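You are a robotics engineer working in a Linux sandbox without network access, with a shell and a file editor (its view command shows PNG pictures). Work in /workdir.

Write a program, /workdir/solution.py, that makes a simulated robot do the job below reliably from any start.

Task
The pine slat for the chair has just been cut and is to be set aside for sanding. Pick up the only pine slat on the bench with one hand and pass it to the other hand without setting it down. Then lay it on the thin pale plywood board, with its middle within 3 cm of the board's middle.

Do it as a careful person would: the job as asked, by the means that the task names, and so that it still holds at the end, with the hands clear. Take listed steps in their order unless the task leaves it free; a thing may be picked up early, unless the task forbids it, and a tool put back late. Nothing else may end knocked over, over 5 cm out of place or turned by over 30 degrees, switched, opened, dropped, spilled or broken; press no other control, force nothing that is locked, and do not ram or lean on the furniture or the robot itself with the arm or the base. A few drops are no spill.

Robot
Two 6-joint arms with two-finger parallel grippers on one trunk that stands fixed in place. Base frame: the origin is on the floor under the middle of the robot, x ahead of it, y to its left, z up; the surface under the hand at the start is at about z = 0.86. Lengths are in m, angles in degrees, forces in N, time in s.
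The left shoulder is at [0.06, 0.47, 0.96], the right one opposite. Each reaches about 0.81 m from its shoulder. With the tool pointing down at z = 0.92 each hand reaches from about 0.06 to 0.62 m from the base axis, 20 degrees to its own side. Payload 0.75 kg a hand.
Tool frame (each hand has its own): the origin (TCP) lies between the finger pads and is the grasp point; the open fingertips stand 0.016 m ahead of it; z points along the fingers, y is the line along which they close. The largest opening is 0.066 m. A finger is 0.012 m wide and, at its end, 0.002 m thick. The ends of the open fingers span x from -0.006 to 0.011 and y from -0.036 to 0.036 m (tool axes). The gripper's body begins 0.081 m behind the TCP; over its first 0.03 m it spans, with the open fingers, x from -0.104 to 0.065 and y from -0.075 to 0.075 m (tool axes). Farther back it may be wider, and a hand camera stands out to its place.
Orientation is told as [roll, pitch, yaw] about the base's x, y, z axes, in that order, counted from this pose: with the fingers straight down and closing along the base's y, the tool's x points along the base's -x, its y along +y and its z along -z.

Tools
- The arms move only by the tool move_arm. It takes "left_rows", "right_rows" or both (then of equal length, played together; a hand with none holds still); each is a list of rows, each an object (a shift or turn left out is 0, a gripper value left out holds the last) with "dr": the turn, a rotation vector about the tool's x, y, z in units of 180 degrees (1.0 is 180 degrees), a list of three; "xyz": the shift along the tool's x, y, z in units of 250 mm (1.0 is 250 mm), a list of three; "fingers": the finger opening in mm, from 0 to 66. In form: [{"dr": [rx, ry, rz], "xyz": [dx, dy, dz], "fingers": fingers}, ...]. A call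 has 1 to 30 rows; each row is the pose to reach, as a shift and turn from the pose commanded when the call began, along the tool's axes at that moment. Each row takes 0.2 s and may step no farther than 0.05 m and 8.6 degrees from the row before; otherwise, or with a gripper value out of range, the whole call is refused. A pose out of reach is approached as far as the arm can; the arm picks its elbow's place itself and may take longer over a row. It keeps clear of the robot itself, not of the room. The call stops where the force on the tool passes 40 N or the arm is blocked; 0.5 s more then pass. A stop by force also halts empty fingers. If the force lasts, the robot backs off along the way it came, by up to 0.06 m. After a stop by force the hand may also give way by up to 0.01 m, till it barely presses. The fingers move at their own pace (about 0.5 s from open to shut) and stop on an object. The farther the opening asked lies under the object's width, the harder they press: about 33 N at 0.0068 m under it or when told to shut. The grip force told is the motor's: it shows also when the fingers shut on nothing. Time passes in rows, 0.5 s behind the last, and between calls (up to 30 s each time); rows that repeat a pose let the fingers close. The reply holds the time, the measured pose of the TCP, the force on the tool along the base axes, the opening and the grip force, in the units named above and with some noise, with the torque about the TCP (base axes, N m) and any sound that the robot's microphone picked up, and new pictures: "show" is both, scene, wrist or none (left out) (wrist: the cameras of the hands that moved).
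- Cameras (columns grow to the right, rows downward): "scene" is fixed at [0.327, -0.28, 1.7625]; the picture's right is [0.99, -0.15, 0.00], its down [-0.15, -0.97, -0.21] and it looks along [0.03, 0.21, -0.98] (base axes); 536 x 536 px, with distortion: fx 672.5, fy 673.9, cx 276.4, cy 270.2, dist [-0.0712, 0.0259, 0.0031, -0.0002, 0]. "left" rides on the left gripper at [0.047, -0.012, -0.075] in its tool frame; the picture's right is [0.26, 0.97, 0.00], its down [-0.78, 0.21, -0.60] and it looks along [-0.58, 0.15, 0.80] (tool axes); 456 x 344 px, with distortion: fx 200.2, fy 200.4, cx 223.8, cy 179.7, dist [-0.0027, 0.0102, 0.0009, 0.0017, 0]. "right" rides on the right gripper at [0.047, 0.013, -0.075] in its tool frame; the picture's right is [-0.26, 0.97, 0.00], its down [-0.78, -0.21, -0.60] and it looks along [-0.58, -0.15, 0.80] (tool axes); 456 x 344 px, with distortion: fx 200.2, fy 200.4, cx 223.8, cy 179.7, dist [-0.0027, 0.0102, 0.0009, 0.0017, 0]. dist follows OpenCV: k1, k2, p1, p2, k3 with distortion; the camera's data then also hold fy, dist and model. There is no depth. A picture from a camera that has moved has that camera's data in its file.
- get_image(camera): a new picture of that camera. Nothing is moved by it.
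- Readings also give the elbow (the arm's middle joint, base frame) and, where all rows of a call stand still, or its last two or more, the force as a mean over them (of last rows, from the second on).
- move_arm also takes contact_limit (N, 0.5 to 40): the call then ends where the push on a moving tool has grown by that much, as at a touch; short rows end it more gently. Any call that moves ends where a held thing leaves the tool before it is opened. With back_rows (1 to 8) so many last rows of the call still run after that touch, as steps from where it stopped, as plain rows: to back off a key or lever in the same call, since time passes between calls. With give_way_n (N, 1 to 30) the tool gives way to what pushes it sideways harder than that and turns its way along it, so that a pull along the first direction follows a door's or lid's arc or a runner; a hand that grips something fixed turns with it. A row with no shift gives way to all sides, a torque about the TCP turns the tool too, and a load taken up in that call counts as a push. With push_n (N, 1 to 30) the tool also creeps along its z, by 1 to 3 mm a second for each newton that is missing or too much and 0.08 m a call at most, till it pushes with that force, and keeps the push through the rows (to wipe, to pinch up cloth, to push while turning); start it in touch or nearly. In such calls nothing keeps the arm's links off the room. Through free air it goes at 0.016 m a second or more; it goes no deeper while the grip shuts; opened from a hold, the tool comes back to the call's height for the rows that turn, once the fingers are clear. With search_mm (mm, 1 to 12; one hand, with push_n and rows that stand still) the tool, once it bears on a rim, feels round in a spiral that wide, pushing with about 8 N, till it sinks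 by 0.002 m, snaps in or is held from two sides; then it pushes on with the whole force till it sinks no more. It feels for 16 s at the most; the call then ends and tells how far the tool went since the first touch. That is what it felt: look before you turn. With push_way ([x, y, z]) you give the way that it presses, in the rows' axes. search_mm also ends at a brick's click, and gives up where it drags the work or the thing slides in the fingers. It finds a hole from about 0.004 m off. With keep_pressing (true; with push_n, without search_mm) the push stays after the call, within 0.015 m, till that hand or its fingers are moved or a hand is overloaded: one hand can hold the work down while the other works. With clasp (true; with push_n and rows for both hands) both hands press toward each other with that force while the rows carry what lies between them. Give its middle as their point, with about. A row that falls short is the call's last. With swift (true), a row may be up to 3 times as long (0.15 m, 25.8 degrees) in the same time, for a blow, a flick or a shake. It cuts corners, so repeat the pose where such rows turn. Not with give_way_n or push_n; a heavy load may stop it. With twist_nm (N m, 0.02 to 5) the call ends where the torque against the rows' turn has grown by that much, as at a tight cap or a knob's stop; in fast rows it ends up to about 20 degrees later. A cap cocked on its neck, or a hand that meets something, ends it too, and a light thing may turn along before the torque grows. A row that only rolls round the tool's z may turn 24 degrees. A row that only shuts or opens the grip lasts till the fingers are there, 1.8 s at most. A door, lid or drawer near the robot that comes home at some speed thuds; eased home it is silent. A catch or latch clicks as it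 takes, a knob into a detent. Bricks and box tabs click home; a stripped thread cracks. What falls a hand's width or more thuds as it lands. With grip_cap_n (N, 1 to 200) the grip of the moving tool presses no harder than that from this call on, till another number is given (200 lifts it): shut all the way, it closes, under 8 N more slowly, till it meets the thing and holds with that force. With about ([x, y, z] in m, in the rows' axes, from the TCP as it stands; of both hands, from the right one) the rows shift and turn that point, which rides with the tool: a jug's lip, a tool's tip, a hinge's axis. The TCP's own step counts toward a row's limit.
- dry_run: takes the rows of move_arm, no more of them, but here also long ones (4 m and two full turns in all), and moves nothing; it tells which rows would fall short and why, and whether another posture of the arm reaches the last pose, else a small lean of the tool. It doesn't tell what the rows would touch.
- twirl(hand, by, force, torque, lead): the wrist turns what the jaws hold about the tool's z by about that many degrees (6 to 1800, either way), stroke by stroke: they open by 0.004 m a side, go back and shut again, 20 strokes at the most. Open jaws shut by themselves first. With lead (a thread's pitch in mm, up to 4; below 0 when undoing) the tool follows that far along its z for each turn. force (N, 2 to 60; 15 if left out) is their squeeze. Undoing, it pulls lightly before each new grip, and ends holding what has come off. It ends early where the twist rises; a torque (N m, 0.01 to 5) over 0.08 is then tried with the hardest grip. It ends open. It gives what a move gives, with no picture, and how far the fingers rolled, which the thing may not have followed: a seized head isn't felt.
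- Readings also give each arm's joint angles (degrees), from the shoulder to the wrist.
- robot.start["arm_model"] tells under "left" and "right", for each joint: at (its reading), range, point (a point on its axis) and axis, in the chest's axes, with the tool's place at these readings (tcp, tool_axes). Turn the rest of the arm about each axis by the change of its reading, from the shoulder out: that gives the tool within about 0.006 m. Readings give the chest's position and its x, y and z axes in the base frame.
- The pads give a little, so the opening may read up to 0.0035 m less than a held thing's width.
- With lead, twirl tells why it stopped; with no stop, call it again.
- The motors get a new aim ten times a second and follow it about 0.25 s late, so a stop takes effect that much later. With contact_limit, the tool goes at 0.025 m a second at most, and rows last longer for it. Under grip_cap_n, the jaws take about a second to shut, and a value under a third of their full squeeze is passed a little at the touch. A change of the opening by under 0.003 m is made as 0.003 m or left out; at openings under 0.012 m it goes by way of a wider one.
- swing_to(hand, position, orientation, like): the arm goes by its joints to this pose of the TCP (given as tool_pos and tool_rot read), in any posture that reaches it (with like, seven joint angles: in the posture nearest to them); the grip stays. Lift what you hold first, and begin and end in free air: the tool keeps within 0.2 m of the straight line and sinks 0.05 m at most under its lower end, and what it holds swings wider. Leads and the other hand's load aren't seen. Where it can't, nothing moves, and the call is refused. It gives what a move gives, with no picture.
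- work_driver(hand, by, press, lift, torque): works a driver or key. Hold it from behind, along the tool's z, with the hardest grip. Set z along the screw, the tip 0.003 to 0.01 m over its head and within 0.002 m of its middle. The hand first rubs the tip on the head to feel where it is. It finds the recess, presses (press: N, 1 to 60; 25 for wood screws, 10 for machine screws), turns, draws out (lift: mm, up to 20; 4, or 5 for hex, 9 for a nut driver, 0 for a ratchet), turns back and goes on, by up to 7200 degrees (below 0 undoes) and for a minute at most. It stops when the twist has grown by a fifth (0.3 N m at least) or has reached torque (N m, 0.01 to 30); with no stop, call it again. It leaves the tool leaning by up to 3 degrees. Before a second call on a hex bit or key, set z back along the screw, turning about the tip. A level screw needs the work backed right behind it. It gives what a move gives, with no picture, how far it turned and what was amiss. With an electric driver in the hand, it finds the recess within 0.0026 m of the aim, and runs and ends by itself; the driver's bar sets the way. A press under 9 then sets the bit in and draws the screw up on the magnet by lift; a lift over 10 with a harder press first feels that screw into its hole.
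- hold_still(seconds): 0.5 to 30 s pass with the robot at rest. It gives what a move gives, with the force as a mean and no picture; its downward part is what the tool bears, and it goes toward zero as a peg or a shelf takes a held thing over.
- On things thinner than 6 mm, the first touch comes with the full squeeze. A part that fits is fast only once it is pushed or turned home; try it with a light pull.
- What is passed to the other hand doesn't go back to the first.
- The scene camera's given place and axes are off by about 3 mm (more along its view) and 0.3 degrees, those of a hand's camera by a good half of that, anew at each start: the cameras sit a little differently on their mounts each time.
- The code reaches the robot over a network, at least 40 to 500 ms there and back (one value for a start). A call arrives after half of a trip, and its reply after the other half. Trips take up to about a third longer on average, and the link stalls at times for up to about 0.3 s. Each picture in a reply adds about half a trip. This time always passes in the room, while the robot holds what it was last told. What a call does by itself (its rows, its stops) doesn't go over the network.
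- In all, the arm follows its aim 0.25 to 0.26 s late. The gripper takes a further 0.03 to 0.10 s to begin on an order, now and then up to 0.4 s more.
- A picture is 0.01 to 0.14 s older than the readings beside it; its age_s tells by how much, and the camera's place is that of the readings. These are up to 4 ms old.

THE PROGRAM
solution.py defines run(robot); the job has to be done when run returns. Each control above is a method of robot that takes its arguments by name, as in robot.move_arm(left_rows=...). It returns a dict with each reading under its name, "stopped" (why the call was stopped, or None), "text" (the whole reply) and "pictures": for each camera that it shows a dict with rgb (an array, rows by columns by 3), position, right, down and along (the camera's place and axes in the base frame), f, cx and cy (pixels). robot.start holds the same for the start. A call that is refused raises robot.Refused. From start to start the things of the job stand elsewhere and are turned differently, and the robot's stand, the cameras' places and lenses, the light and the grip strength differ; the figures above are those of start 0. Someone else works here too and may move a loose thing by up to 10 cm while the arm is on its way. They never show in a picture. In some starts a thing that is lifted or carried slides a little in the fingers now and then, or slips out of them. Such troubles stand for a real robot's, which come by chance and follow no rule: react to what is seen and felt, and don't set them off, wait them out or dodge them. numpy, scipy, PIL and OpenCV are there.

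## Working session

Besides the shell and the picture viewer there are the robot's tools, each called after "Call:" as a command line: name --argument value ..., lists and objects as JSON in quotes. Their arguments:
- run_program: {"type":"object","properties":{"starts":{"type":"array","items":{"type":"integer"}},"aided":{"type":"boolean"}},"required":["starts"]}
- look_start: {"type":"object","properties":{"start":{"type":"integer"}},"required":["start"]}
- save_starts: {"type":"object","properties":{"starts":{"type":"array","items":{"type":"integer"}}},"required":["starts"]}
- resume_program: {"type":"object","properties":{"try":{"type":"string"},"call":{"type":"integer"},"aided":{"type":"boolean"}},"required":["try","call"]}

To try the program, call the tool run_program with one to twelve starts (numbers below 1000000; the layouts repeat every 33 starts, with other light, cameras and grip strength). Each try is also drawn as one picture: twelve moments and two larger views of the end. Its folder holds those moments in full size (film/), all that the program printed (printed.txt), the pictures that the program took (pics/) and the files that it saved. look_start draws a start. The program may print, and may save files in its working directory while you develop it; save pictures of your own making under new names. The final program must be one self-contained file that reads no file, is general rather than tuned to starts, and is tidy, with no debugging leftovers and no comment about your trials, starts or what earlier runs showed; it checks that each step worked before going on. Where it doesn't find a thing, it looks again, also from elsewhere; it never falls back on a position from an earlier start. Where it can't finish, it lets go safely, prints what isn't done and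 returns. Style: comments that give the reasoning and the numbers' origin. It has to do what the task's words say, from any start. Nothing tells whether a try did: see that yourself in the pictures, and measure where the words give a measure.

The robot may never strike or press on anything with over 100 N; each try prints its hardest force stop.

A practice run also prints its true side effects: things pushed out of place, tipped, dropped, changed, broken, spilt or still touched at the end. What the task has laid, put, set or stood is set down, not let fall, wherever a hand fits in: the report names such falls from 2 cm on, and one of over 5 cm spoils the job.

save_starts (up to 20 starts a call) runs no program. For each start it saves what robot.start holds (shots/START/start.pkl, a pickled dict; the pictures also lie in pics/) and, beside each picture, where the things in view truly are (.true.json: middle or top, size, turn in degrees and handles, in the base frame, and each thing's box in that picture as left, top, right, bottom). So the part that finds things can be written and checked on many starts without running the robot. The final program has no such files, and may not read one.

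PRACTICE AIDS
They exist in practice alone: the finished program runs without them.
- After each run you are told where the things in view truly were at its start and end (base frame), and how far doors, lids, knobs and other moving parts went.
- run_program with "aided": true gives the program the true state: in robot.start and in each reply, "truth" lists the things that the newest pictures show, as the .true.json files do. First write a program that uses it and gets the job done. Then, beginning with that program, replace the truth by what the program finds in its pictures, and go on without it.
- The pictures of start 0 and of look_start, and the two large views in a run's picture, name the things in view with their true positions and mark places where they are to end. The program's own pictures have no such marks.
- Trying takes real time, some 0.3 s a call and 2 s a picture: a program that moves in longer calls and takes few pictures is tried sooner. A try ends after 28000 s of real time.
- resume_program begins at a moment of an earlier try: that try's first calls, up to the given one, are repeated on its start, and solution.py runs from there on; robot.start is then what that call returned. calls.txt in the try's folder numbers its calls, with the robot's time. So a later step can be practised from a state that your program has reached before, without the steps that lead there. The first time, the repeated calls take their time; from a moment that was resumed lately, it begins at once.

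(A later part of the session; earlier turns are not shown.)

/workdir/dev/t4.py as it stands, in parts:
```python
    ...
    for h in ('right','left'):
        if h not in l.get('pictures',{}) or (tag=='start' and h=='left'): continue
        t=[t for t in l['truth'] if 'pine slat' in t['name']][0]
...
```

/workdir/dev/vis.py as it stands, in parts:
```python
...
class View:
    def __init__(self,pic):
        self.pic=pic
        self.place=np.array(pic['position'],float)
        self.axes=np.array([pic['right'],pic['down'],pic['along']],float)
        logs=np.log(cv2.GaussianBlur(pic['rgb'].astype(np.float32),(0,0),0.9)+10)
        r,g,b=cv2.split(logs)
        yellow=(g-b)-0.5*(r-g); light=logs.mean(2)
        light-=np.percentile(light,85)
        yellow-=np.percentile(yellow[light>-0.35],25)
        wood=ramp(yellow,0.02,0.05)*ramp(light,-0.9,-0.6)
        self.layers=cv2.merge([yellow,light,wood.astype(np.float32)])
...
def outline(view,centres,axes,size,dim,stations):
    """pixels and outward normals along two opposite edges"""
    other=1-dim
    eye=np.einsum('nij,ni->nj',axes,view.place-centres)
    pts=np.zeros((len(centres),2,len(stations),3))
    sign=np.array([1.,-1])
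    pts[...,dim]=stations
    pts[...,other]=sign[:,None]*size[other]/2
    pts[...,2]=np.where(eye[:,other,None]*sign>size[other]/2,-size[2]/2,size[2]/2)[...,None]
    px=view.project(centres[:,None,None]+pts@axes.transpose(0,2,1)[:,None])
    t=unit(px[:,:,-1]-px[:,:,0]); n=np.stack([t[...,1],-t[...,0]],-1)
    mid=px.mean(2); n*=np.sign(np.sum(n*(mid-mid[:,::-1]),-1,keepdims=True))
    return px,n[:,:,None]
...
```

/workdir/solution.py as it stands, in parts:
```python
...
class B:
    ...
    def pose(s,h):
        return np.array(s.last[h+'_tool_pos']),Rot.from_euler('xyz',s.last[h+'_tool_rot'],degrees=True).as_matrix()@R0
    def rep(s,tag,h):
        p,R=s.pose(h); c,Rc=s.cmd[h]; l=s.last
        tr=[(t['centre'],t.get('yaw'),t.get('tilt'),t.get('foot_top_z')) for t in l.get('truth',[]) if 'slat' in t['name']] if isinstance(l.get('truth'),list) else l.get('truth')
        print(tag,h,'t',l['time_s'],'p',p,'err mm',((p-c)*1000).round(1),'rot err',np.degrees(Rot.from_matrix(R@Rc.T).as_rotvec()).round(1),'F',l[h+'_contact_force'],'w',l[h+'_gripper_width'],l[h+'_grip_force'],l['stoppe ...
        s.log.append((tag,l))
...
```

View /workdir/dev/w.png

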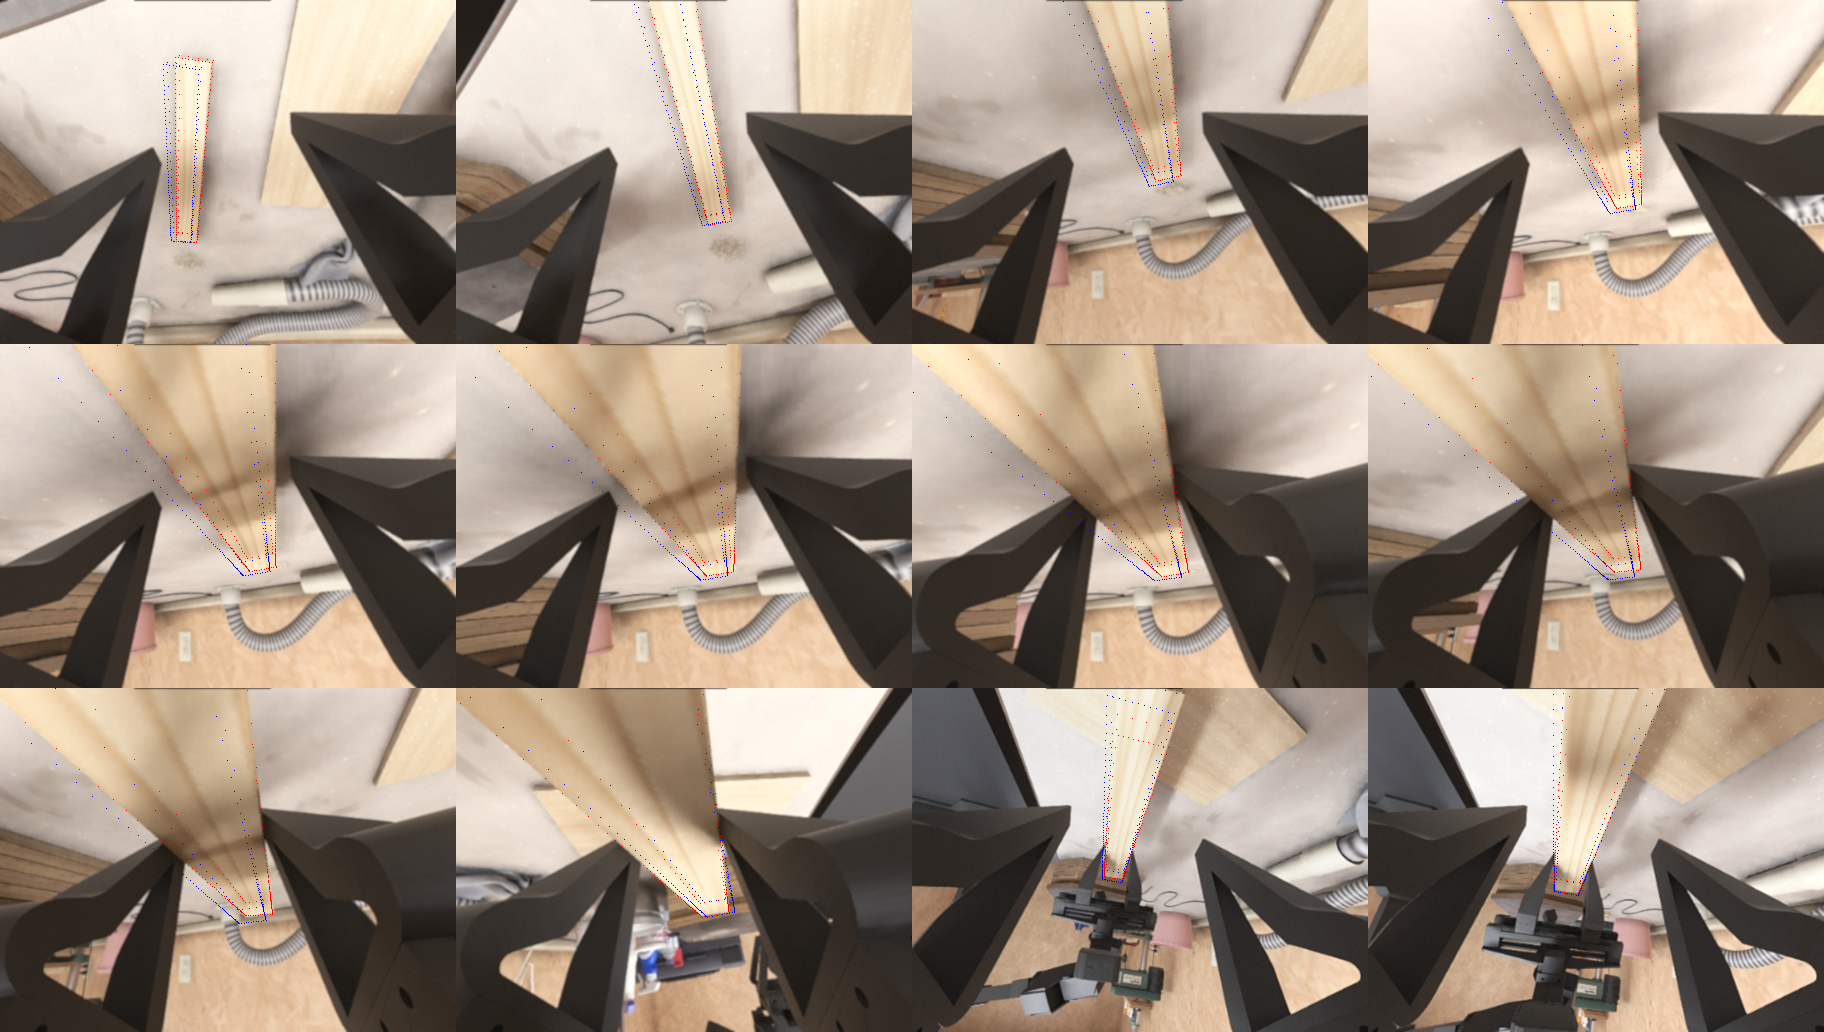

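```bash
cd /workdir; cat > dev/src.py <<'E'
"""Pick up the pine slat, pass it to the other hand and lay it on the plywood board."""
import cv2
import numpy as np
from scipy.spatial.transform import Rotation

BENCH_Z = 0.86
SLAT = np.array([0.30, 0.038, 0.020])
BOARD = np.array([0.27, 0.14, 0.009])

SIDE = {"left": 1.0, "right": -1.0}
SHOULDER = {hand: np.array([0.06, 0.47 * side, 0.96]) for hand, side in SIDE.items()}
HAND_LENGTH = 0.20
EASY_REACH = 0.575
FULL_REACH = 0.598
OPEN, SHUT = 66, 0
TOOL_DOWN = np.diag([-1.0, 1.0, -1.0])
UP = np.array([0.0, 0.0, 1.0])

LEAN = 30.0
OFFSET = 0.062
CARRY_Z = 0.96
TRAVEL_Z = 1.06
CELL = 0.004
MAP_MIDDLE = np.array([0.5, 0.0])
MAP_CELLS = 300


class Setback(Exception):
    """A step did not work; the job can go on after a fresh look."""


class Stuck(Exception):
    """The job cannot be finished."""


# ---------------------------------------------------------------- geometry

def turn(axis, degrees):
    return Rotation.from_euler(axis, degrees, degrees=True).as_matrix()


def unit(v):
    return v / np.maximum(np.linalg.norm(v, axis=-1, keepdims=True), 1e-9)


def ramp(value, low, high):
    return np.clip((value - low) / (high - low), 0, 1)


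def wrap(degrees):
    return (degrees + 180) % 360 - 180


class Pose:
    """A place and three axes (the columns of a matrix)."""

    def __init__(self, place, axes):
        self.place = np.asarray(place, float)
        self.axes = axes

    def __matmul__(self, other):
        return Pose(self.point(other.place), self.axes @ other.axes)

    def inverse(self):
        return Pose(-self.place @ self.axes, self.axes.T)

    def point(self, local):
        return self.place + np.asarray(local) @ self.axes.T

    def local(self, point):
        return (point - self.place) @ self.axes

    def shifted(self, by):
        return Pose(self.place + by, self.axes)

    def reversed(self):
        return Pose(self.place, self.axes @ turn("z", 180))

    @property
    def yaw(self):
        return np.degrees(np.arctan2(self.axes[1, 0], self.axes[0, 0]))


def level(xy, z, yaw):
    return Pose([xy[0], xy[1], z], turn("z", yaw))


def grip_pose(size, offset=OFFSET, lean=LEAN):
    tip = 0.016 * np.cos(np.radians(lean)) + 0.011 * np.sin(np.radians(lean))
    height = max(-size[2] / 2 + tip + 0.002, size[2] / 2 - 0.003)
    return Pose([-offset, 0, height], turn("y", -lean) @ TOOL_DOWN)


def wrist_of(hand, tool):
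    return tool.place - HAND_LENGTH * tool.axes[:, 2] - SHOULDER[hand]


def stretch(hand, tool):
    return np.linalg.norm(wrist_of(hand, tool))


def twist(hand, tool):
    wrist = wrist_of(hand, tool)
    heading = np.degrees(np.arctan2(-tool.axes[0, 1], tool.axes[1, 1]))
    return wrap(heading - np.degrees(np.arctan2(wrist[1], wrist[0])))


def drawn_in(hand, tool):
    wrist = wrist_of(hand, tool)
    excess = np.hypot(*wrist[:2]) - np.sqrt(EASY_REACH ** 2 - wrist[2] ** 2)
    return tool.shifted(-max(excess, 0) * unit(wrist * [1, 1, 0]))


def strain(hand, tool):
    reach = stretch(hand, tool)
    return (200 * max(reach - EASY_REACH, 0) + 2000 * max(reach - FULL_REACH, 0)
            + max(abs(twist(hand, tool)) - 100, 0) / 5)


# ---------------------------------------------------------------- seeing

class Sighting:
    def __init__(self, pose, size, sides=(0, 0), ends=(0, 0)):
        self.pose, self.size = pose, size
        self.sides, self.ends = np.array(sides, float), np.array(ends, float)


class View:
    def __init__(self, picture):
        self.picture = picture
        axes = np.array([picture["right"], picture["down"], picture["along"]], float)
        self.camera = Pose(picture["position"], axes.T)
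        logs = np.log(cv2.GaussianBlur(picture["rgb"].astype(np.float32), (0, 0), 0.9) + 10)
        red, green, blue = cv2.split(logs)
        light = logs.mean(axis=2)
        light -= np.percentile(light, 85)
        yellow = (green - blue) - 0.5 * (red - green)
        yellow -= np.percentile(yellow[light > -0.35], 25)
        wood = ramp(yellow, 0.02, 0.05) * ramp(light, -0.9, -0.6)
        self.layers = np.dstack([yellow, light, wood]).astype(np.float32)

    def project(self, points):
        pic = self.picture
        local = self.camera.local(points)
        depth = np.maximum(local[..., 2], 1e-3)
        x, y = local[..., 0] / depth, local[..., 1] / depth
        k1, k2, p1, p2, k3 = pic["dist"]
        r2 = np.minimum(x * x + y * y, 2.0)
        gain = 1 + r2 * (k1 + r2 * (k2 + r2 * k3))
        column = pic["f"] * (x * gain + 2 * p1 * x * y + p2 * (r2 + 2 * x * x)) + pic["cx"]
        row = pic["fy"] * (y * gain + p1 * (r2 + 2 * y * y) + 2 * p2 * x * y) + pic["cy"]
        return np.stack([column, row], axis=-1)

    def shows(self, pixels, margin=0):
        last = np.array(self.layers.shape[1::-1]) - 1
        return np.all((pixels >= margin) & (pixels <= last - margin), axis=-1)

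    def sample(self, pixels):
        grid = pixels.reshape(-1, pixels.shape[-2], 2).astype(np.float32)
        values = cv2.remap(self.layers, grid, None, cv2.INTER_LINEAR, borderMode=cv2.BORDER_REPLICATE)
        return values.reshape(pixels.shape[:-1] + (3,))

    def from_above(self, z):
        steps = (np.arange(MAP_CELLS) - MAP_CELLS / 2) * CELL
        x, y = np.meshgrid(MAP_MIDDLE[0] + steps, MAP_MIDDLE[1] + steps)
        pixels = self.project(np.dstack([x, y, np.full_like(x, z)]))
        return self.sample(pixels), self.shows(pixels)

    def edge_strength(self, pixels, outward, gap):
        outside = self.sample(pixels + gap * outward)
        step = self.sample(pixels - gap * outward) - outside
        colour = np.maximum(step[..., 0], 0)
        colour = colour / (colour + 0.03) * ramp(outside[..., 1], -1.2, -0.8)
        shade = np.abs(step[..., 1])
        shade = shade / (shade + 0.10)
        wood_in = self.sample(pixels - (gap + 2) * outward)[..., 2]
        wood_out = self.sample(pixels + (gap + 3) * outward)[..., 2]
        strength = (np.maximum(colour, 0.8 * shade) + 0.3 * (1 - wood_out)) / 1.3
        return strength * (0.15 + 0.85 * wood_in) * self.shows(pixels)

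    def outline(self, places, axes, size, along, stations):
        across = 1 - along
        sign = np.array([1.0, -1.0])
        eye = np.einsum("nij,ni->nj", axes, self.camera.place - places)
        face_seen = eye[:, across, None] * sign > size[across] / 2
        points = np.zeros((len(places), 2, len(stations), 3))
        points[..., along] = stations
        points[..., across] = sign[:, None] * size[across] / 2
        points[..., 2] = np.where(face_seen, -size[2] / 2, size[2] / 2)[..., None]
        pixels = self.project(places[:, None, None] + points @ axes.transpose(0, 2, 1)[:, None])
        outward = unit(pixels[:, :, -1] - pixels[:, :, 0])[..., ::-1] * sign
        middle = pixels.mean(axis=2)
        outward *= np.sign(np.sum(outward * (middle - middle[:, ::-1]), axis=-1, keepdims=True))
        return pixels, outward[:, :, None]

    def fit(self, guess, size, spread, pivot=0.0, span=(-1.0, 1.0)):
        """spread: along, across, up (m), roll, pitch, yaw (deg)"""
        inner = size[0] / 2 - 0.02
        line = np.linspace(max(span[0], -inner), min(span[1], inner), 200)
        pixels = self.project(guess.point(np.outer(line, [1, 0, 0]) + UP * size[2] / 2))
        seen = self.shows(pixels, margin=8)
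        if seen.sum() < 20:
            return Sighting(guess, size)
        run = np.r_[0, np.cumsum(np.linalg.norm(np.diff(pixels[seen], axis=0), axis=1) ** 0.7)]
        stations = np.interp(np.linspace(0, run[-1], 24), run, line[seen])
        arm = np.array([pivot, 0, 0])
        scale = np.r_[spread[1:3], np.radians(spread[3:])]

        def poses(trials):
            change = trials * scale
            axes = guess.axes @ Rotation.from_rotvec(change[:, 2:]).as_matrix()
            return guess.point(arm) + change[:, :2] @ guess.axes[:, 1:].T - axes @ arm, axes

        def sides(trials, gap):
            return self.edge_strength(*self.outline(*poses(trials), size, 0, stations), gap).mean(axis=2)

        rng = np.random.default_rng(0)
        trials = rng.normal(0, 1.5, (3000, 5))
        for gap in (7, 6, 5, 4, 3, 2.5, 2, 1.5, 1.5, 1.5, 1.5):
            merit = sides(trials, gap).mean(axis=1) - 0.004 * np.sum(trials ** 2, axis=1)
            best = trials[np.argsort(-merit)[:80]]
            a, b, c = best[rng.integers(0, 80, (3, 700))]
            trials = np.vstack([best, a + 0.6 * (b - c) + rng.normal(0, 0.004 * gap, a.shape)])
        winner = best[:10].mean(axis=0, keepdims=True)
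        (place,), (axes,) = poses(winner)
        found = Sighting(Pose(place, axes), size, sides(winner, 2)[0])

        if spread[0] > 0:
            shifts = np.arange(-3 * spread[0], 3 * spread[0], 0.0005)
            ends = self.outline(place + np.outer(shifts, axes[:, 0]), np.tile(axes, (len(shifts), 1, 1)),
                                size, 1, np.linspace(-0.4, 0.4, 9) * size[1])
            strength = self.edge_strength(*ends, 1.5).mean(axis=2)
            pick = np.argmax(strength.sum(axis=1) - 0.02 * (shifts / spread[0]) ** 2)
            found.ends = strength[pick]
            if found.ends.max() > 0.25:
                found.pose = found.pose.shifted(shifts[pick] * axes[:, 0])
        return found

    def candidates(self, size, count=3):
        layers, shown = self.from_above(BENCH_Z + size[2])
        wood = (layers[..., 2] * ramp(layers[..., 1], -0.6, -0.35) * shown).astype(np.float32)
        length, width = (int(round(s / CELL)) | 1 for s in size[:2])
        half = MAP_CELLS / 2
        peaks = []
        for yaw in range(-90, 90, 3):
            turned = cv2.warpAffine(wood, cv2.getRotationMatrix2D((half, half), yaw, 1), wood.shape)
            beside, beyond = cv2.blur(turned, (length, 4)), cv2.blur(turned, (4, width))
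            to_side, to_end = width // 2 + 5, length // 2 + 5
            match = (cv2.blur(turned, (length, width - 2))
                     - 0.7 * np.maximum(np.roll(beside, to_side, 0), np.roll(beside, -to_side, 0))
                     - 0.15 * (np.roll(beyond, to_end, 1) + np.roll(beyond, -to_end, 1)))
            row, column = np.unravel_index(match.argmax(), match.shape)
            xy = MAP_MIDDLE + turn("z", yaw)[:2, :2] @ ((np.array([column, row]) - half) * CELL)
            peaks.append((match[row, column], level(xy, BENCH_Z + size[2] / 2, yaw)))
        chosen = []
        for match, pose in sorted(peaks, key=lambda peak: -peak[0]):
            if match > 0.3 and all(np.linalg.norm(pose.place - other.place) > 0.08 for other in chosen):
                chosen.append(pose)
        return chosen[:count]

    def find(self, size):
        fits = [self.fit(pose, size, (0.008, 0.004, 0, 0, 0, 2)) for pose in self.candidates(size)]
        fits = [f for f in fits if f.sides.min() > 0.4 and f.sides.mean() > 0.55 and f.ends.mean() > 0.35]
        return max(fits, key=lambda f: f.sides.sum() + f.ends.sum(), default=None)


class Room:
    def __init__(self, view):
        layers, shown = view.from_above(BENCH_Z)
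        blocked = (((layers[..., 1] < -0.6) | (layers[..., 0] > 0.13)) & shown).astype(np.uint8)
        blocked = cv2.morphologyEx(blocked, cv2.MORPH_CLOSE, np.ones((3, 3), np.uint8))
        blocked = cv2.morphologyEx(blocked, cv2.MORPH_OPEN, np.ones((7, 7), np.uint8))
        self.distance = CELL * (cv2.distanceTransform(1 - blocked, cv2.DIST_L2, 5)
                                - cv2.distanceTransform(blocked, cv2.DIST_L2, 5))

    def lack(self, points, wanted):
        cells = np.round((points[:, :2] - MAP_MIDDLE) / CELL + MAP_CELLS / 2).astype(int)
        cells = np.clip(cells, 0, MAP_CELLS - 1)
        return np.maximum(wanted - self.distance[cells[:, 1], cells[:, 0]], 0).sum()

    def crowding(self, tool):
        return 150 * self.lack(tool.point([[0, 0.075, -0.081], [0, -0.075, -0.081]]), 0.025)


# ---------------------------------------------------------------- moving

class Arms:
    def __init__(self, robot):
        self.robot = robot
        self.reading = robot.start

    def tool(self, hand):
        angles = self.reading[hand + "_tool_rot"]
        return Pose(self.reading[hand + "_tool_pos"], turn("xyz", angles) @ TOOL_DOWN)

    def width(self, hand):
        return self.reading[hand + "_gripper_width"]

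    def look(self, camera):
        self.reading = self.robot.get_image(camera=camera)
        return View(self.reading["pictures"][camera])

    def send(self, goals, step=0.045, **options):
        """One call toward the goals. Returns why it stopped, or None."""
        ways = {}
        for hand, goal in goals.items():
            way = self.tool(hand).inverse() @ goal
            ways[hand] = way.place, Rotation.from_matrix(way.axes).as_rotvec()
        steps = max(max(np.linalg.norm(shift), np.linalg.norm(spin) * 0.33) for shift, spin in ways.values()) / step
        count = int(np.ceil(steps * np.pi / 2 + 1e-6))
        shares = (1 - np.cos(np.pi * np.arange(1, count + 1) / count)) / 2
        if count > 30:
            shares = np.arange(1, 31) / max(steps, 30)
        rows = {hand + "_rows": [{"xyz": (share * shift / 0.25).tolist(), "dr": (share * spin / np.pi).tolist()}
                                 for share in shares] for hand, (shift, spin) in ways.items()}
        self.reading = self.robot.move_arm(**rows, **options)
        return self.reading["stopped"]

    def miss(self, hand, goal):
        way = self.tool(hand).inverse() @ goal
        return max(np.linalg.norm(way.place), 0.1 * Rotation.from_matrix(way.axes).magnitude())

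    def move(self, goals, within=0.02, step=0.045):
        stops = 0
        for _ in range(3):
            stop = self.send(goals, step)
            if stop:
                stops += 1
                if stops > 1 or self.lost():
                    raise Setback(stop)
            elif all(self.miss(hand, goal) < within for hand, goal in goals.items()):
                return
        if any(self.miss(hand, goal) > max(within, 0.02) for hand, goal in goals.items()):
            raise Setback("the arm did not get to its goal")

    def lost(self):
        return False

    def fingers(self, hand, opening):
        self.reading = self.robot.move_arm(**{hand + "_rows": [{"fingers": opening}] * 4})


# ---------------------------------------------------------------- the job

class Job:
    def __init__(self, robot):
        self.arms = Arms(robot)
        self.size = SLAT
        self.holder = None
        self.grip = None
        self.board = None
        self.room = None
        self.giver = self.taker = None
        self.passed = False

    # -- looking round

    def park(self, hands, aside=0.0):
        arms = self.arms
        rise = {hand: drawn_in(hand, arms.tool(hand).shifted(UP * (TRAVEL_Z - arms.tool(hand).place[2])))
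                for hand in hands if arms.tool(hand).place[2] < TRAVEL_Z - 0.02}
        if rise:
            arms.move(rise, within=0.03)
        arms.move({hand: Pose([0.29 - aside / 2, SIDE[hand] * (0.40 + aside), 1.10], TOOL_DOWN) for hand in hands},
                  within=0.04)

    def survey(self):
        for aside in (0.0, 0.0, 0.12):
            self.park(SIDE, aside)
            view = self.arms.look("scene")
            board, slat = view.find(BOARD), view.find(SLAT)
            if board and slat:
                self.board, self.room = board.pose, Room(view)
                return slat.pose
        raise Stuck("the slat and the board were not both found")

    # -- gripping

    def holds(self, hand):
        return abs(self.arms.width(hand) - self.size[1]) < 0.006

    def check_hold(self):
        if not self.holds(self.holder):
            raise Setback("the slat has slipped out of the fingers")

    def sight(self, hand, slat, grip, spread, span):
        seen = self.arms.look(hand).fit(slat, self.size, spread, grip.place[0], span)
        if seen.sides.min() < 0.35 or seen.sides.mean() < 0.45:
            raise Setback(f"the {hand} hand's camera does not show the slat where it should be")
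        return seen

    def take(self, hand, slat, grip, span=(-1.0, 1.0)):
        arms = self.arms
        standoff = Pose([-0.155, 0, grip.place[2] + 0.07], grip.axes)
        high = (slat @ standoff)
        arms.move({hand: drawn_in(hand, high.shifted(UP * max(TRAVEL_Z - high.place[2], 0)))}, within=0.04)
        arms.move({hand: slat @ standoff}, within=0.01)
        seen = self.sight(hand, slat, grip, (0.012, 0.012, 0.010, 2, 4, 4), span)
        slat = seen.pose
        for height, leeway in ((0.035, 0.005), (0.0, 0.008)):
            aim = grip.shifted([-0.3 * height, 0, height])
            for _ in range(4):
                arms.move({hand: slat @ aim}, within=0.004, step=0.025)
                slat = self.sight(hand, slat, grip, (0, 0.005, 0.004, 1.5, 2.5, 2), span).pose
                error = slat.local(arms.tool(hand).place) - aim.place
                if abs(error[1]) < leeway and abs(error[2]) < 0.003 + height / 5:
                    break
            else:
                raise Setback(f"the {hand} hand does not come to rest round the slat")
        arms.fingers(hand, SHUT)
        if not self.holds(hand):
            raise Setback(f"the {hand} hand did not get hold of the slat")
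        along = slat.local(arms.tool(hand).place)[0]
        return Pose([along, 0, grip.place[2]], grip.axes)

    def regard_grip(self):
        self.check_hold()
        hand = self.holder
        slat = self.arms.tool(hand) @ self.grip.inverse()
        seen = self.arms.look(hand).fit(slat, self.size, (0, 0.002, 0.003, 1.5, 5, 1.5), self.grip.place[0])
        self.check_hold()
        if seen.sides.mean() > 0.4:
            self.grip = seen.pose.inverse() @ self.arms.tool(hand)

    def carry(self, slat, within=0.01):
        self.arms.move({self.holder: slat @ self.grip}, within, step=0.03)
        self.check_hold()

    def pick(self, hand, slat):
        options = [(pose, grip_pose(self.size, offset, lean), abs(offset - OFFSET) * 60 + abs(lean - LEAN) / 6)
                   for pose in (slat, slat.reversed()) for offset in (0.05, OFFSET, 0.075, 0.09)
                   for lean in (LEAN, 35, 40)]
        slat, grip, _ = min(options, key=lambda o: o[2] + strain(hand, o[0] @ o[1]) + self.room.crowding(o[0] @ o[1]))
        if stretch(hand, slat @ grip) > FULL_REACH + 0.005:
            raise Stuck(f"the slat is out of the {hand} hand's reach")
        self.grip = self.take(hand, slat, grip)
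        self.holder = hand
        tool = self.arms.tool(hand)
        self.arms.move({hand: drawn_in(hand, tool.shifted(UP * (CARRY_Z - slat.place[2])))}, step=0.02)
        self.regard_grip()

    def let_go(self, hand):
        arms = self.arms
        arms.fingers(hand, OPEN)
        if arms.width(hand) < 0.06:
            arms.fingers(hand, OPEN)
        tool = arms.tool(hand)
        arms.move({hand: drawn_in(hand, tool.shifted(-0.04 * tool.axes[:, 2] + 0.04 * UP))}, step=0.02)

    # -- the handover

    def meeting_place(self, grip):
        side = SIDE[self.taker]
        wished = self.board.place[:2] - [0, 0.14 * side]

        def cost(slat):
            ends = slat.point(np.outer([-0.5, 0, 0.5], self.size * [1, 0, 0]))
            return (strain(self.giver, slat @ self.grip) + strain(self.taker, (slat.reversed() @ grip).shifted(0.03 * UP))
                    + 100 * self.room.lack(ends, 0.08) + 20 * np.linalg.norm(slat.place[:2] - wished))

        return min((level((x, y), CARRY_Z, 90 * side) for x in np.arange(0.30, 0.55, 0.01)
                    for y in np.arange(-0.2, 0.2, 0.01)), key=cost)

    def hand_over(self):
        grip = grip_pose(self.size)
        meeting = self.meeting_place(grip)
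        self.carry(meeting)
        self.regard_grip()
        slat = (self.arms.tool(self.giver) @ self.grip.inverse()).reversed()
        grip = self.take(self.taker, slat, grip, span=(-1.0, 0.04))
        self.grip, self.holder, self.passed = grip, self.taker, True
        self.let_go(self.giver)
        self.park([self.giver])
        self.regard_grip()

    # -- laying down

    def resting_place(self):
        hand = self.holder
        z = BENCH_Z + BOARD[2] + self.size[2] / 2
        options = [(level(self.board.point([0, shift, 0]), z, self.board.yaw + end + askew),
                    abs(askew) / 10 + abs(shift) * 80)
                   for end in (0, 180) for askew in np.arange(-90, 90, 2.5) for shift in (-0.006, 0, 0.006)]
        return min(options, key=lambda o: o[1] + strain(hand, o[0] @ self.grip) + self.room.crowding(o[0] @ self.grip))[0]

    def lay_down(self):
        arms, hand = self.arms, self.holder
        view = arms.look("scene")
        board = view.find(BOARD)
        if board:
            self.board = board.pose
        goal = self.resting_place()
        high = drawn_in(hand, goal.shifted(UP * (CARRY_Z - goal.place[2])) @ self.grip)
        self.carry(high @ self.grip.inverse())
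        self.carry(goal.shifted(0.035 * UP), within=0.004)
        self.regard_grip()
        slat = arms.tool(hand) @ self.grip.inverse()
        view = arms.look("scene")
        seen = view.fit(slat, self.size, (0.012, 0.01, 0, 0, 0, 4), span=(0.0, 1.0))
        view.fit(self.board, BOARD, (0.003, 0.003, 0, 0, 0, 1))
        self.carry(goal.shifted(0.015 * UP), within=0.004)
        arms.send({hand: goal.shifted(-0.015 * UP) @ self.grip}, step=0.008)
        self.regard_grip()
        arms.look("scene").fit(goal, self.size, (0.012, 0.01, 0, 0, 0, 4), span=(0.0, 1.0))
        self.let_go(hand)
        self.holder = None
        arms.look(hand)
        self.park([hand])
        view = arms.look("scene")
        view.fit(goal, self.size, (0.012, 0.01, 0, 0, 0, 4))
        view.find(BOARD)

    def do(self):
        slat = self.survey()
        self.giver, self.taker = ("right", "left") if slat.place[1] < self.board.place[1] else ("left", "right")
        self.pick(self.giver, slat)
        self.hand_over()
        self.lay_down()


def run(robot):
    try:
        Job(robot).do()
    except (Setback, Stuck) as trouble:
        print("Not done:", trouble)
E
cat > dev/debug.py <<'E'


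# ======== development logging (not part of the final program) ========
import pickle as _pk, sys as _sys
_LOG=[]; _STATE={}
np.set_printoptions(precision=1,suppress=True,linewidth=220)
def _who(n=3):
    f=_sys._getframe(2); names=[]
    while f and len(names)<n:
        if f.f_code.co_name not in ('send','move','look','<listcomp>','run','_call','do','sight'): names.append(f.f_code.co_name)
        f=f.f_back
    return '<'.join(names[:2])
def _tr(r):
    o=''
    for t in r.get('truth') or []:
        if 'pine slat' in t['name']: o+=f" S{t['centre']} y{t['yaw']} t{t['tilt']}"
        if 'plywood shim' in t['name'] and t['centre']!=_STATE.get('b'): o+=f" B{t['centre']} y{t['yaw']}"; _STATE['b']=t['centre']
    return o
class _Rec:
    def __init__(s,robot): s._r=robot; s.start=robot.start; s.Refused=robot.Refused; s.n=0
    def __getattr__(s,name):
        def _call(**kw):
            r=getattr(s._r,name)(**kw); s.n+=1; _STATE['n']=s.n; _STATE['r']=r
            _LOG.append(('call',s.n,name,_who(),kw,{k:v for k,v in r.items() if k!='pictures'}))
            if name=='move_arm':
                o=f"{s.n:3d} t{r['time_s']:.0f} {_who()}"
                for h in ('left','right'):
                    if h+'_rows' in kw: o+=f" {h[0].upper()}x{len(kw[h+'_rows'])} {np.array(r[h+'_tool_pos'])*1000} {np.array(r[h+'_tool_rot'])} F{np.array(r[h+'_contact_force'])} w{r[h+'_gripper_width']*1000:.1f} g{r[h+'_grip_force']:.0f}"
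                print(o+_tr(r)+(' STOP '+r['stopped'] if r['stopped'] else ''))
            elif name=='get_image' and r.get('truth') and kw['camera']=='scene': print(f'{s.n:3d} scene',_tr(r))
            return r
        return _call
_fit=View.fit
def _lfit(self,guess,size,spread,pivot=0.0,span=(-1.0,1.0),**kw):
    f=_fit(self,guess,size,spread,pivot,span,**kw)
    cam=[c for c,p in _STATE['r'].get('pictures',{}).items() if p is self.picture]; cam=cam[0] if cam else '?'
    d=guess.inverse()@f.pose; a=np.array([pivot,0,0])
    o=f"{_STATE['n']:3d}    fit {cam} {'B' if size[1]>0.1 else 'S'} {_who()} sides{f.sides*100} ends{f.ends*100} d{(d.point(a)-a)*1000} ypr{Rotation.from_matrix(d.axes).as_euler('ZYX',degrees=True)}"
    if cam in SIDE:
        r=_STATE['r']; t=f.pose.inverse()@Pose(r[cam+'_tool_pos'],turn('xyz',r[cam+'_tool_rot'])@TOOL_DOWN)
        o+=f" tcp{t.place*1000} {Rotation.from_matrix(t.axes@TOOL_DOWN).as_euler('ZYX',degrees=True)}"
    else: o+=f" at{f.pose.place*1000} {f.pose.yaw:.1f}"
    print(o)
    pic={k:v for k,v in self.picture.items() if k!='rgb'}
    _LOG.append(('fit',_STATE['n'],cam,_who(),pic,(guess.place,guess.axes),size,spread,pivot,span,(f.pose.place,f.pose.axes),f.sides,f.ends,kw))
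    return f
View.fit=_lfit
_run=run
def run(robot):
    try: _run(_Rec(robot))
    finally: _pk.dump(_LOG,open('log.pkl','wb'))
E
cat > dev/build.sh <<'E'
cd /workdir; cat dev/src.py dev/debug.py > solution.py; python3 -c "import solution"
E
sh dev/build.sh
```

```text
(no output)
```

Call:
run_program --starts '[16]' --aided true

```text
start 16: the program crashed; ended at 4 s after 3 calls; force stops 0; side effects: none; picture: runs/004_start16/film.png
truly, at the start (base frame, m): rough cut pine slat middle [0.468, -0.104, 0.87], turned -22.0 degrees; plywood shim middle [0.454, 0.062, 0.864], turned -90.0 degrees; spare clamp pad middle [0.475, 0.188, 0.974], turned -65.0 degrees; filler tub lid middle [0.582, 0.365, 0.972], turned -60.0 degrees; white pail middle [0.58, 0.228, 0.903], turned -90.0 degrees; wood filler tub middle [0.582, 0.365, 0.917], turned -60.0 degrees; rubbing alcohol bottle middle [0.56, 0.475, 0.939], turned -55.0 degrees; bar clamp middle [0.687, 0.371, 1.029], turned 39.0 degrees; bar clamp jaw middle [0.679, 0.365, 0.934], slid to -0.0006 (shut -0.016, open 0.227); bar clamp middle [0.707, 0.347, 1.027], turned 35.0 degrees; bar clamp jaw middle [0.698, 0.341, 0.928], slid to -0.0006 (shut -0.01, open 0.23); bar clamp screw handle middle [0.713, 0.393, 0.983], turned to 0.0 degrees (shut -180.0, open 1440.0); grey shop rag middle [0.698, 0.034, 0.874], its own corners [[0.624, 0.096, 0.88], [0.677, 0.035, 0.861], [0.735, -0.052, 0.861], [0.774, 0.068, 0.872]], 40% lying open; bar clamp screw handle middle [0.735, 0.366, 0.977], turned to 0.0 degrees (shut -180.0, open 1440.0); white spray bottle middle [0.686, 0.441, 0.994], turned -128.0 degrees; spindle middle [0.713, 0.393, 0.918], slid to 0.0 (shut -0.002, open 0.013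)
truly, at the end (base frame, m): rough cut pine slat middle [0.468, -0.104, 0.87], turned -22.0 degrees; plywood shim middle [0.454, 0.062, 0.864], turned -90.0 degrees; spare clamp pad middle [0.475, 0.188, 0.974], turned -65.0 degrees; filler tub lid middle [0.582, 0.365, 0.972], turned -60.0 degrees; rubbing alcohol bottle middle [0.56, 0.475, 0.939], turned -55.0 degrees; toolbox latch middle [0.563, 0.593, 1.009], turned to 0.0 degrees (shut 0.0, open 100.0); wood filler tub middle [0.582, 0.365, 0.917], turned -60.0 degrees; white pail middle [0.58, 0.228, 0.903], turned -90.0 degrees; blue spray bottle middle [0.644, 0.513, 0.976], turned -166.0 degrees; toolbox lid middle [0.569, 0.7, 1.049], turned to -0.0 degrees (shut 0.0, open 105.0); white spray bottle trigger middle [0.707, 0.467, 1.091], turned to -0.0 degrees (shut 0.0, open 22.0); bar clamp middle [0.687, 0.371, 1.029], turned 39.0 degrees; bar clamp jaw middle [0.679, 0.365, 0.934], slid to -0.0006 (shut -0.016, open 0.227); white spray bottle middle [0.686, 0.441, 0.994], turned -128.0 degrees; bar clamp screw handle middle [0.713, 0.393, 0.983], turned to 0.0 degrees (shut -180.0, open 1440.0); bar clamp middle [0.707, 0.347, 1.027], turned 35.0 degrees
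truly, parts that move: bar clamp jaw slides from -16 (shut) to 227 (open) mm: -0.6 at the start, -0.6 to -0.6 on the way, -0.6 at the end; bar clamp jaw slides from -10 (shut) to 230 (open) mm: -0.6 at the start, -0.6 to -0.6 on the way, -0.6 at the end; bar clamp screw handle turns from -180 (shut) to 1440 (open) degrees: 0 at the start, 0 to 0 on the way, 0 at the end; bar clamp screw handle turns from -180 (shut) to 1440 (open) degrees: 0 at the start, 0 to 0 on the way, 0 at the end; spindle slides from -2 (shut) to 13 (open) mm: 0 at the start, 0 to 0 on the way, 0 at the end; toolbox latch turns from 0 (shut) to 100 (open) degrees: 0 at the start, 0 to 0 on the way, 0 at the end; toolbox lid turns from 0 (shut) to 105 (open) degrees: -0 at the start, -0 to -0 on the way, -0 at the end; white spray bottle trigger turns from 0 (shut) to 22 (open) degrees: -0 at the start, -0 to -0 on the way, -0 at the end
  1 t1 park<survey Rx2 [ 339.8  -94.  1060.6] [-0.3  0.3  0.1] F[-12.1 -16.2  -9.6] w66.0 g0 S[0.468, -0.104, 0.87] y-22.0 t0 B[0.454, 0.062, 0.864] y-90.0
  2 t4 park<survey Lx11 [ 292.5  398.2 1099.4] [-0.1  0.   0.1] F[11.  -5.2  5.9] w66.0 g0 Rx11 [ 294.4 -396.9 1098.4] [0.3 0.6 0. ] F[10.7  4.4  6.3] w66.0 g0 S[0.468, -0.104, 0.87] y-22.0 t0
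  3 scene  S[0.468, -0.104, 0.87] y-22.0 t0
  3    fit scene B find<survey sides[75.  74.8] ends[77.8 71.5] d[3.  0.4 0. ] ypr[1.1 0.  0. ] at[459.   60.4 864.5] 1.1
  3    fit scene S find<survey sides[82.9 77.3] ends[76.  72.3] d[1.5 0.7 0. ] ypr[-0.6  0.   0. ] at[ 474.1 -105.   870. ] -21.6
  3    fit scene S find<survey sides[13.1 15. ] ends[ 5.9 46.6] d[-0.5 -3.4  0. ] ypr[1.5 0.  0. ] at[468.   60.8 870. ] 25.5
  3    fit scene S find<survey sides[50.3 43.2] ends[4.3 7.6] d[ 0.  10.2  0. ] ypr[11.7  0.   0. ] at[ 582.8 -151.4  870. ] -24.3
Traceback (most recent call last):
  File "solution.py", line 575, in run
    try: _run(_Rec(robot))
         ~~~~^^^^^^^^^^^^^
  File "solution.py", line 523, in run
    Job(robot).do()
    ~~~~~~~~~~~~~^^
  File "solution.py", line 516, in do
    self.pick(self.giver, slat)
    ~~~~~~~~~^^^^^^^^^^^^^^^^^^
  File "solution.py", line 436, in pick
    self.grip = self.take(hand, slat, grip)
                ~~~~~~~~~^^^^^^^^^^^^^^^^^^
  File "solution.py", line 396, in take
    arms.move({hand: drawn_in(hand, high.shifted(UP * max(TRAVEL_Z - high.place[2], 0)))}, within=0.04)
    ~~~~~~~~~^^^^^^^^^^^^^^^^^^^^^^^^^^^^^^^^^^^^^^^^^^^^^^^^^^^^^^^^^^^^^^^^^^^^^^^^^^^^^^^^^^^^^^^^^^
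  File "solution.py", line 326, in move
    stop = self.send(goals, step)
  File "solution.py", line 307, in send
    way = self.tool(hand).inverse() @ goal
          ~~~~~~~~~^^^^^^
  File "solution.py", line 293, in tool
    angles = self.reading[hand + "_tool_rot"]
             ~~~~~~~~~~~~^^^^^^^^^^^^^^^^^^^^
KeyError: 'right_tool_rot'
```

```bash
cd /workdir; python3 - <<'E'
s=open('dev/src.py').read()
s=s.replace('''        self.reading = self.robot.get_image(camera=camera)
''','''        hand, show = (camera, "wrist") if camera in SIDE else ("left", "scene")
        self.reading = self.robot.move_arm(**{hand + "_rows": [{"xyz": [0, 0, 0]}]}, show=show)
''')
open('dev/src.py','w').write(s)
s=open('dev/debug.py').read()
s=s.replace("if name=='move_arm':","if name=='move_arm' and kw.get('show')=='scene': print(f'{s.n:3d} scene',_tr(r))\n            elif name=='move_arm' and 'show' in kw and not r['stopped']: pass\n            elif name=='move_arm':")
open('dev/debug.py','w').write(s)
E
sh dev/build.sh
```

```text
(no output)
```

Call:
run_program --starts '[16]' --aided true

```text
start 16: the program ran to its end; ended at 97 s after 53 calls; force stops 1, the hardest at 40 N; side effects: none; picture: runs/005_start16/film.png
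truly, at the start (base frame, m): rough cut pine slat middle [0.468, -0.104, 0.87], turned -22.0 degrees; plywood shim middle [0.454, 0.062, 0.864], turned -90.0 degrees; spare clamp pad middle [0.475, 0.188, 0.974], turned -65.0 degrees; filler tub lid middle [0.582, 0.365, 0.972], turned -60.0 degrees; white pail middle [0.58, 0.228, 0.903], turned -90.0 degrees; wood filler tub middle [0.582, 0.365, 0.917], turned -60.0 degrees; rubbing alcohol bottle middle [0.56, 0.475, 0.939], turned -55.0 degrees; bar clamp middle [0.687, 0.371, 1.029], turned 39.0 degrees; bar clamp jaw middle [0.679, 0.365, 0.934], slid to -0.0006 (shut -0.016, open 0.227); bar clamp middle [0.707, 0.347, 1.027], turned 35.0 degrees; bar clamp jaw middle [0.698, 0.341, 0.928], slid to -0.0006 (shut -0.01, open 0.23); bar clamp screw handle middle [0.713, 0.393, 0.983], turned to 0.0 degrees (shut -180.0, open 1440.0); grey shop rag middle [0.698, 0.034, 0.874], its own corners [[0.624, 0.096, 0.88], [0.677, 0.035, 0.861], [0.735, -0.052, 0.861], [0.774, 0.068, 0.872]], 40% lying open; bar clamp screw handle middle [0.735, 0.366, 0.977], turned to 0.0 degrees (shut -180.0, open 1440.0); white spray bottle middle [0.686, 0.441, 0.994], turned -128.0 degrees; spindle middle [0.713, 0.393, 0.918], slid to 0.0 (shut -0.002, open 0.013)
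truly, at the end (base frame, m): rough cut pine slat middle [0.455, 0.04, 0.879], turned 178.0 degrees; plywood shim middle [0.453, 0.059, 0.864], turned -89.0 degrees; spare clamp pad middle [0.475, 0.188, 0.974], turned -65.0 degrees; filler tub lid middle [0.582, 0.365, 0.972], turned -60.0 degrees; wood filler tub middle [0.582, 0.365, 0.917], turned -60.0 degrees; white pail middle [0.58, 0.228, 0.903], turned -90.0 degrees; blue spray bottle trigger middle [0.675, 0.52, 1.056], turned to -0.0 degrees (shut 0.0, open 22.0); toolbox lid middle [0.569, 0.7, 1.049], turned to -0.0 degrees (shut 0.0, open 105.0); blue spray bottle middle [0.644, 0.513, 0.976], turned -166.0 degrees; bar clamp middle [0.687, 0.371, 1.029], turned 39.0 degrees; white spray bottle middle [0.686, 0.441, 0.994], turned -128.0 degrees; bar clamp screw handle middle [0.713, 0.393, 0.983], turned to 0.0 degrees (shut -180.0, open 1440.0); black toolbox middle [0.569, 0.7, 0.927], turned -4.0 degrees
truly, parts that move: bar clamp jaw slides from -16 (shut) to 227 (open) mm: -0.6 at the start, -0.6 to -0.6 on the way, -0.6 at the end; bar clamp jaw slides from -10 (shut) to 230 (open) mm: -0.6 at the start, -0.6 to -0.6 on the way, -0.6 at the end; bar clamp screw handle turns from -180 (shut) to 1440 (open) degrees: 0 at the start, 0 to 0 on the way, 0 at the end; bar clamp screw handle turns from -180 (shut) to 1440 (open) degrees: 0 at the start, 0 to 0 on the way, 0 at the end; spindle slides from -2 (shut) to 13 (open) mm: 0 at the start, 0 to 0 on the way, 0 at the end; toolbox latch turns from 0 (shut) to 100 (open) degrees: 0 at the start, 0 to 0 on the way, 0 at the end; toolbox lid turns from 0 (shut) to 105 (open) degrees: -0 at the start, -0 to -0 on the way, -0 at the end; white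 spray bottle trigger turns from 0 (shut) to 22 (open) degrees: -0 at the start, -0 to -0 on the way, -0 at the end
 S[0.453, 0.05, 0.923] y180.0 t4
 39    fit left S regard_grip<lay_down sides[58.1 50.5] ends[0. 0.] d[0.  3.  2.9] ypr[-0.4  3.2 -1.2] tcp[-63.   -2.    6.9] [ -1.2 -33.1   1. ]
 40 scene  S[0.453, 0.05, 0.922] y180.0 t4
 40    fit scene S lay_down<<module> sides[ 5.1 73.6] ends[65.1  5.4] d[-14.  -49.5   0. ] ypr[0.7 0.  0. ] at[444.7  12.3 915.8] 1.4
 40    fit scene B lay_down<<module> sides[69.7 70.7] ends[53.9  8.2] d[ 0. -0.  0.] ypr[0.1 0.  0. ] at[459.   60.3 864.5] 1.1
 41 t77 carry<lay_down Lx2 [399.   58.8 912.3] [  1.3 -34.2  -1.4] F[-1.4  0.  17.4] w37.5 g32 S[0.456, 0.047, 0.915] y178.0 t8
 42 t78 carry<lay_down Lx1 [399.2  58.7 912.2] [  1.5 -34.3  -1.6] F[-11.2  20.8  22.4] w37.5 g34 S[0.456, 0.047, 0.915] y178.0 t8
 43 t80 carry<lay_down Lx1 [399.3  58.2 912.4] [  1.2 -34.2  -1.2] F[ 0.8 -1.5  2.2] w37.5 g33 S[0.457, 0.047, 0.915] y179.0 t8 STOP stopped in row 1 (left hand): the force on the tool passed its limit at 40 N (the readings are from after the stop); the commanded pose is now the measured one
 44 t82 lay_down<<module> Lx9 [398.3  55.  883.4] [ -0.1 -34.    0.5] F[ 0.7 -2.9  9.3] w37.2 g32 S[0.456, 0.043, 0.879] y178.0 t1
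 45    fit left S regard_grip<lay_down sides[45.1 49.1] ends[0. 0.] d[ 0.  -0.7 -2.4] ypr[-0.9  3.8 -1.3] tcp[-63.4  -1.6   9.2] [ -1.2 -37.    2.5]
 46 scene  S[0.456, 0.042, 0.879] y178.0 t1
 46    fit scene S lay_down<<module> sides[45.8 46.1] ends[77.9  9.4] d[  2.5 -20.2   0. ] ypr[-2.5  0.   0. ] at[461.9  40.2 879. ] -1.4
 47 t86 fingers<let_go Lx4 [398.9  55.1 881.6] [ -0.2 -34.1   0.8] F[-0.5  0.   8.7] w66.0 g0 S[0.456, 0.04, 0.879] y179.0 t0 B[0.454, 0.059, 0.864] y-89.0
 48 t88 let_go<lay_down Lx7 [375.7  59.  927.9] [  2.8 -32.7  -0.9] F[ 0.6  1.8 -8.9] w66.0 g0 S[0.455, 0.04, 0.879] y178.0 t0 B[0.453, 0.059, 0.864] y-89.0
 49 t90 let_go<lay_down Lx3 [375.9  55.  954.6] [  0.2 -33.7   0.3] F[-0.3  2.  -7.9] w66.0 g0 S[0.455, 0.04, 0.879] y178.0 t0
 51 t92 park<lay_down Lx4 [ 375.8   54.6 1060.8] [ -0.1 -33.8   0.5] F[-0.9  2.1 -8.8] w66.0 g0 S[0.455, 0.04, 0.879] y178.0 t0
 52 t96 park<lay_down Lx13 [ 292.   402.  1104.9] [-2.5 -0.7  0. ] F[12.  -4.5  6.9] w66.0 g0 S[0.455, 0.04, 0.879] y178.0 t0
 53 scene  S[0.455, 0.04, 0.879] y178.0 t0
 53    fit scene S lay_down<<module> sides[44.6 45.1] ends[78.1 69.1] d[  1.  -21.9   0. ] ypr[-2.3  0.   0. ] at[460.4  38.5 879. ] -1.2
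 53    fit scene B find<lay_down sides[74.6 75. ] ends[53.1 48.6] d[-2.5  2.4  0. ] ypr[0.9 0.  0. ] at[457.5  58.4 864.5] 0.9
```

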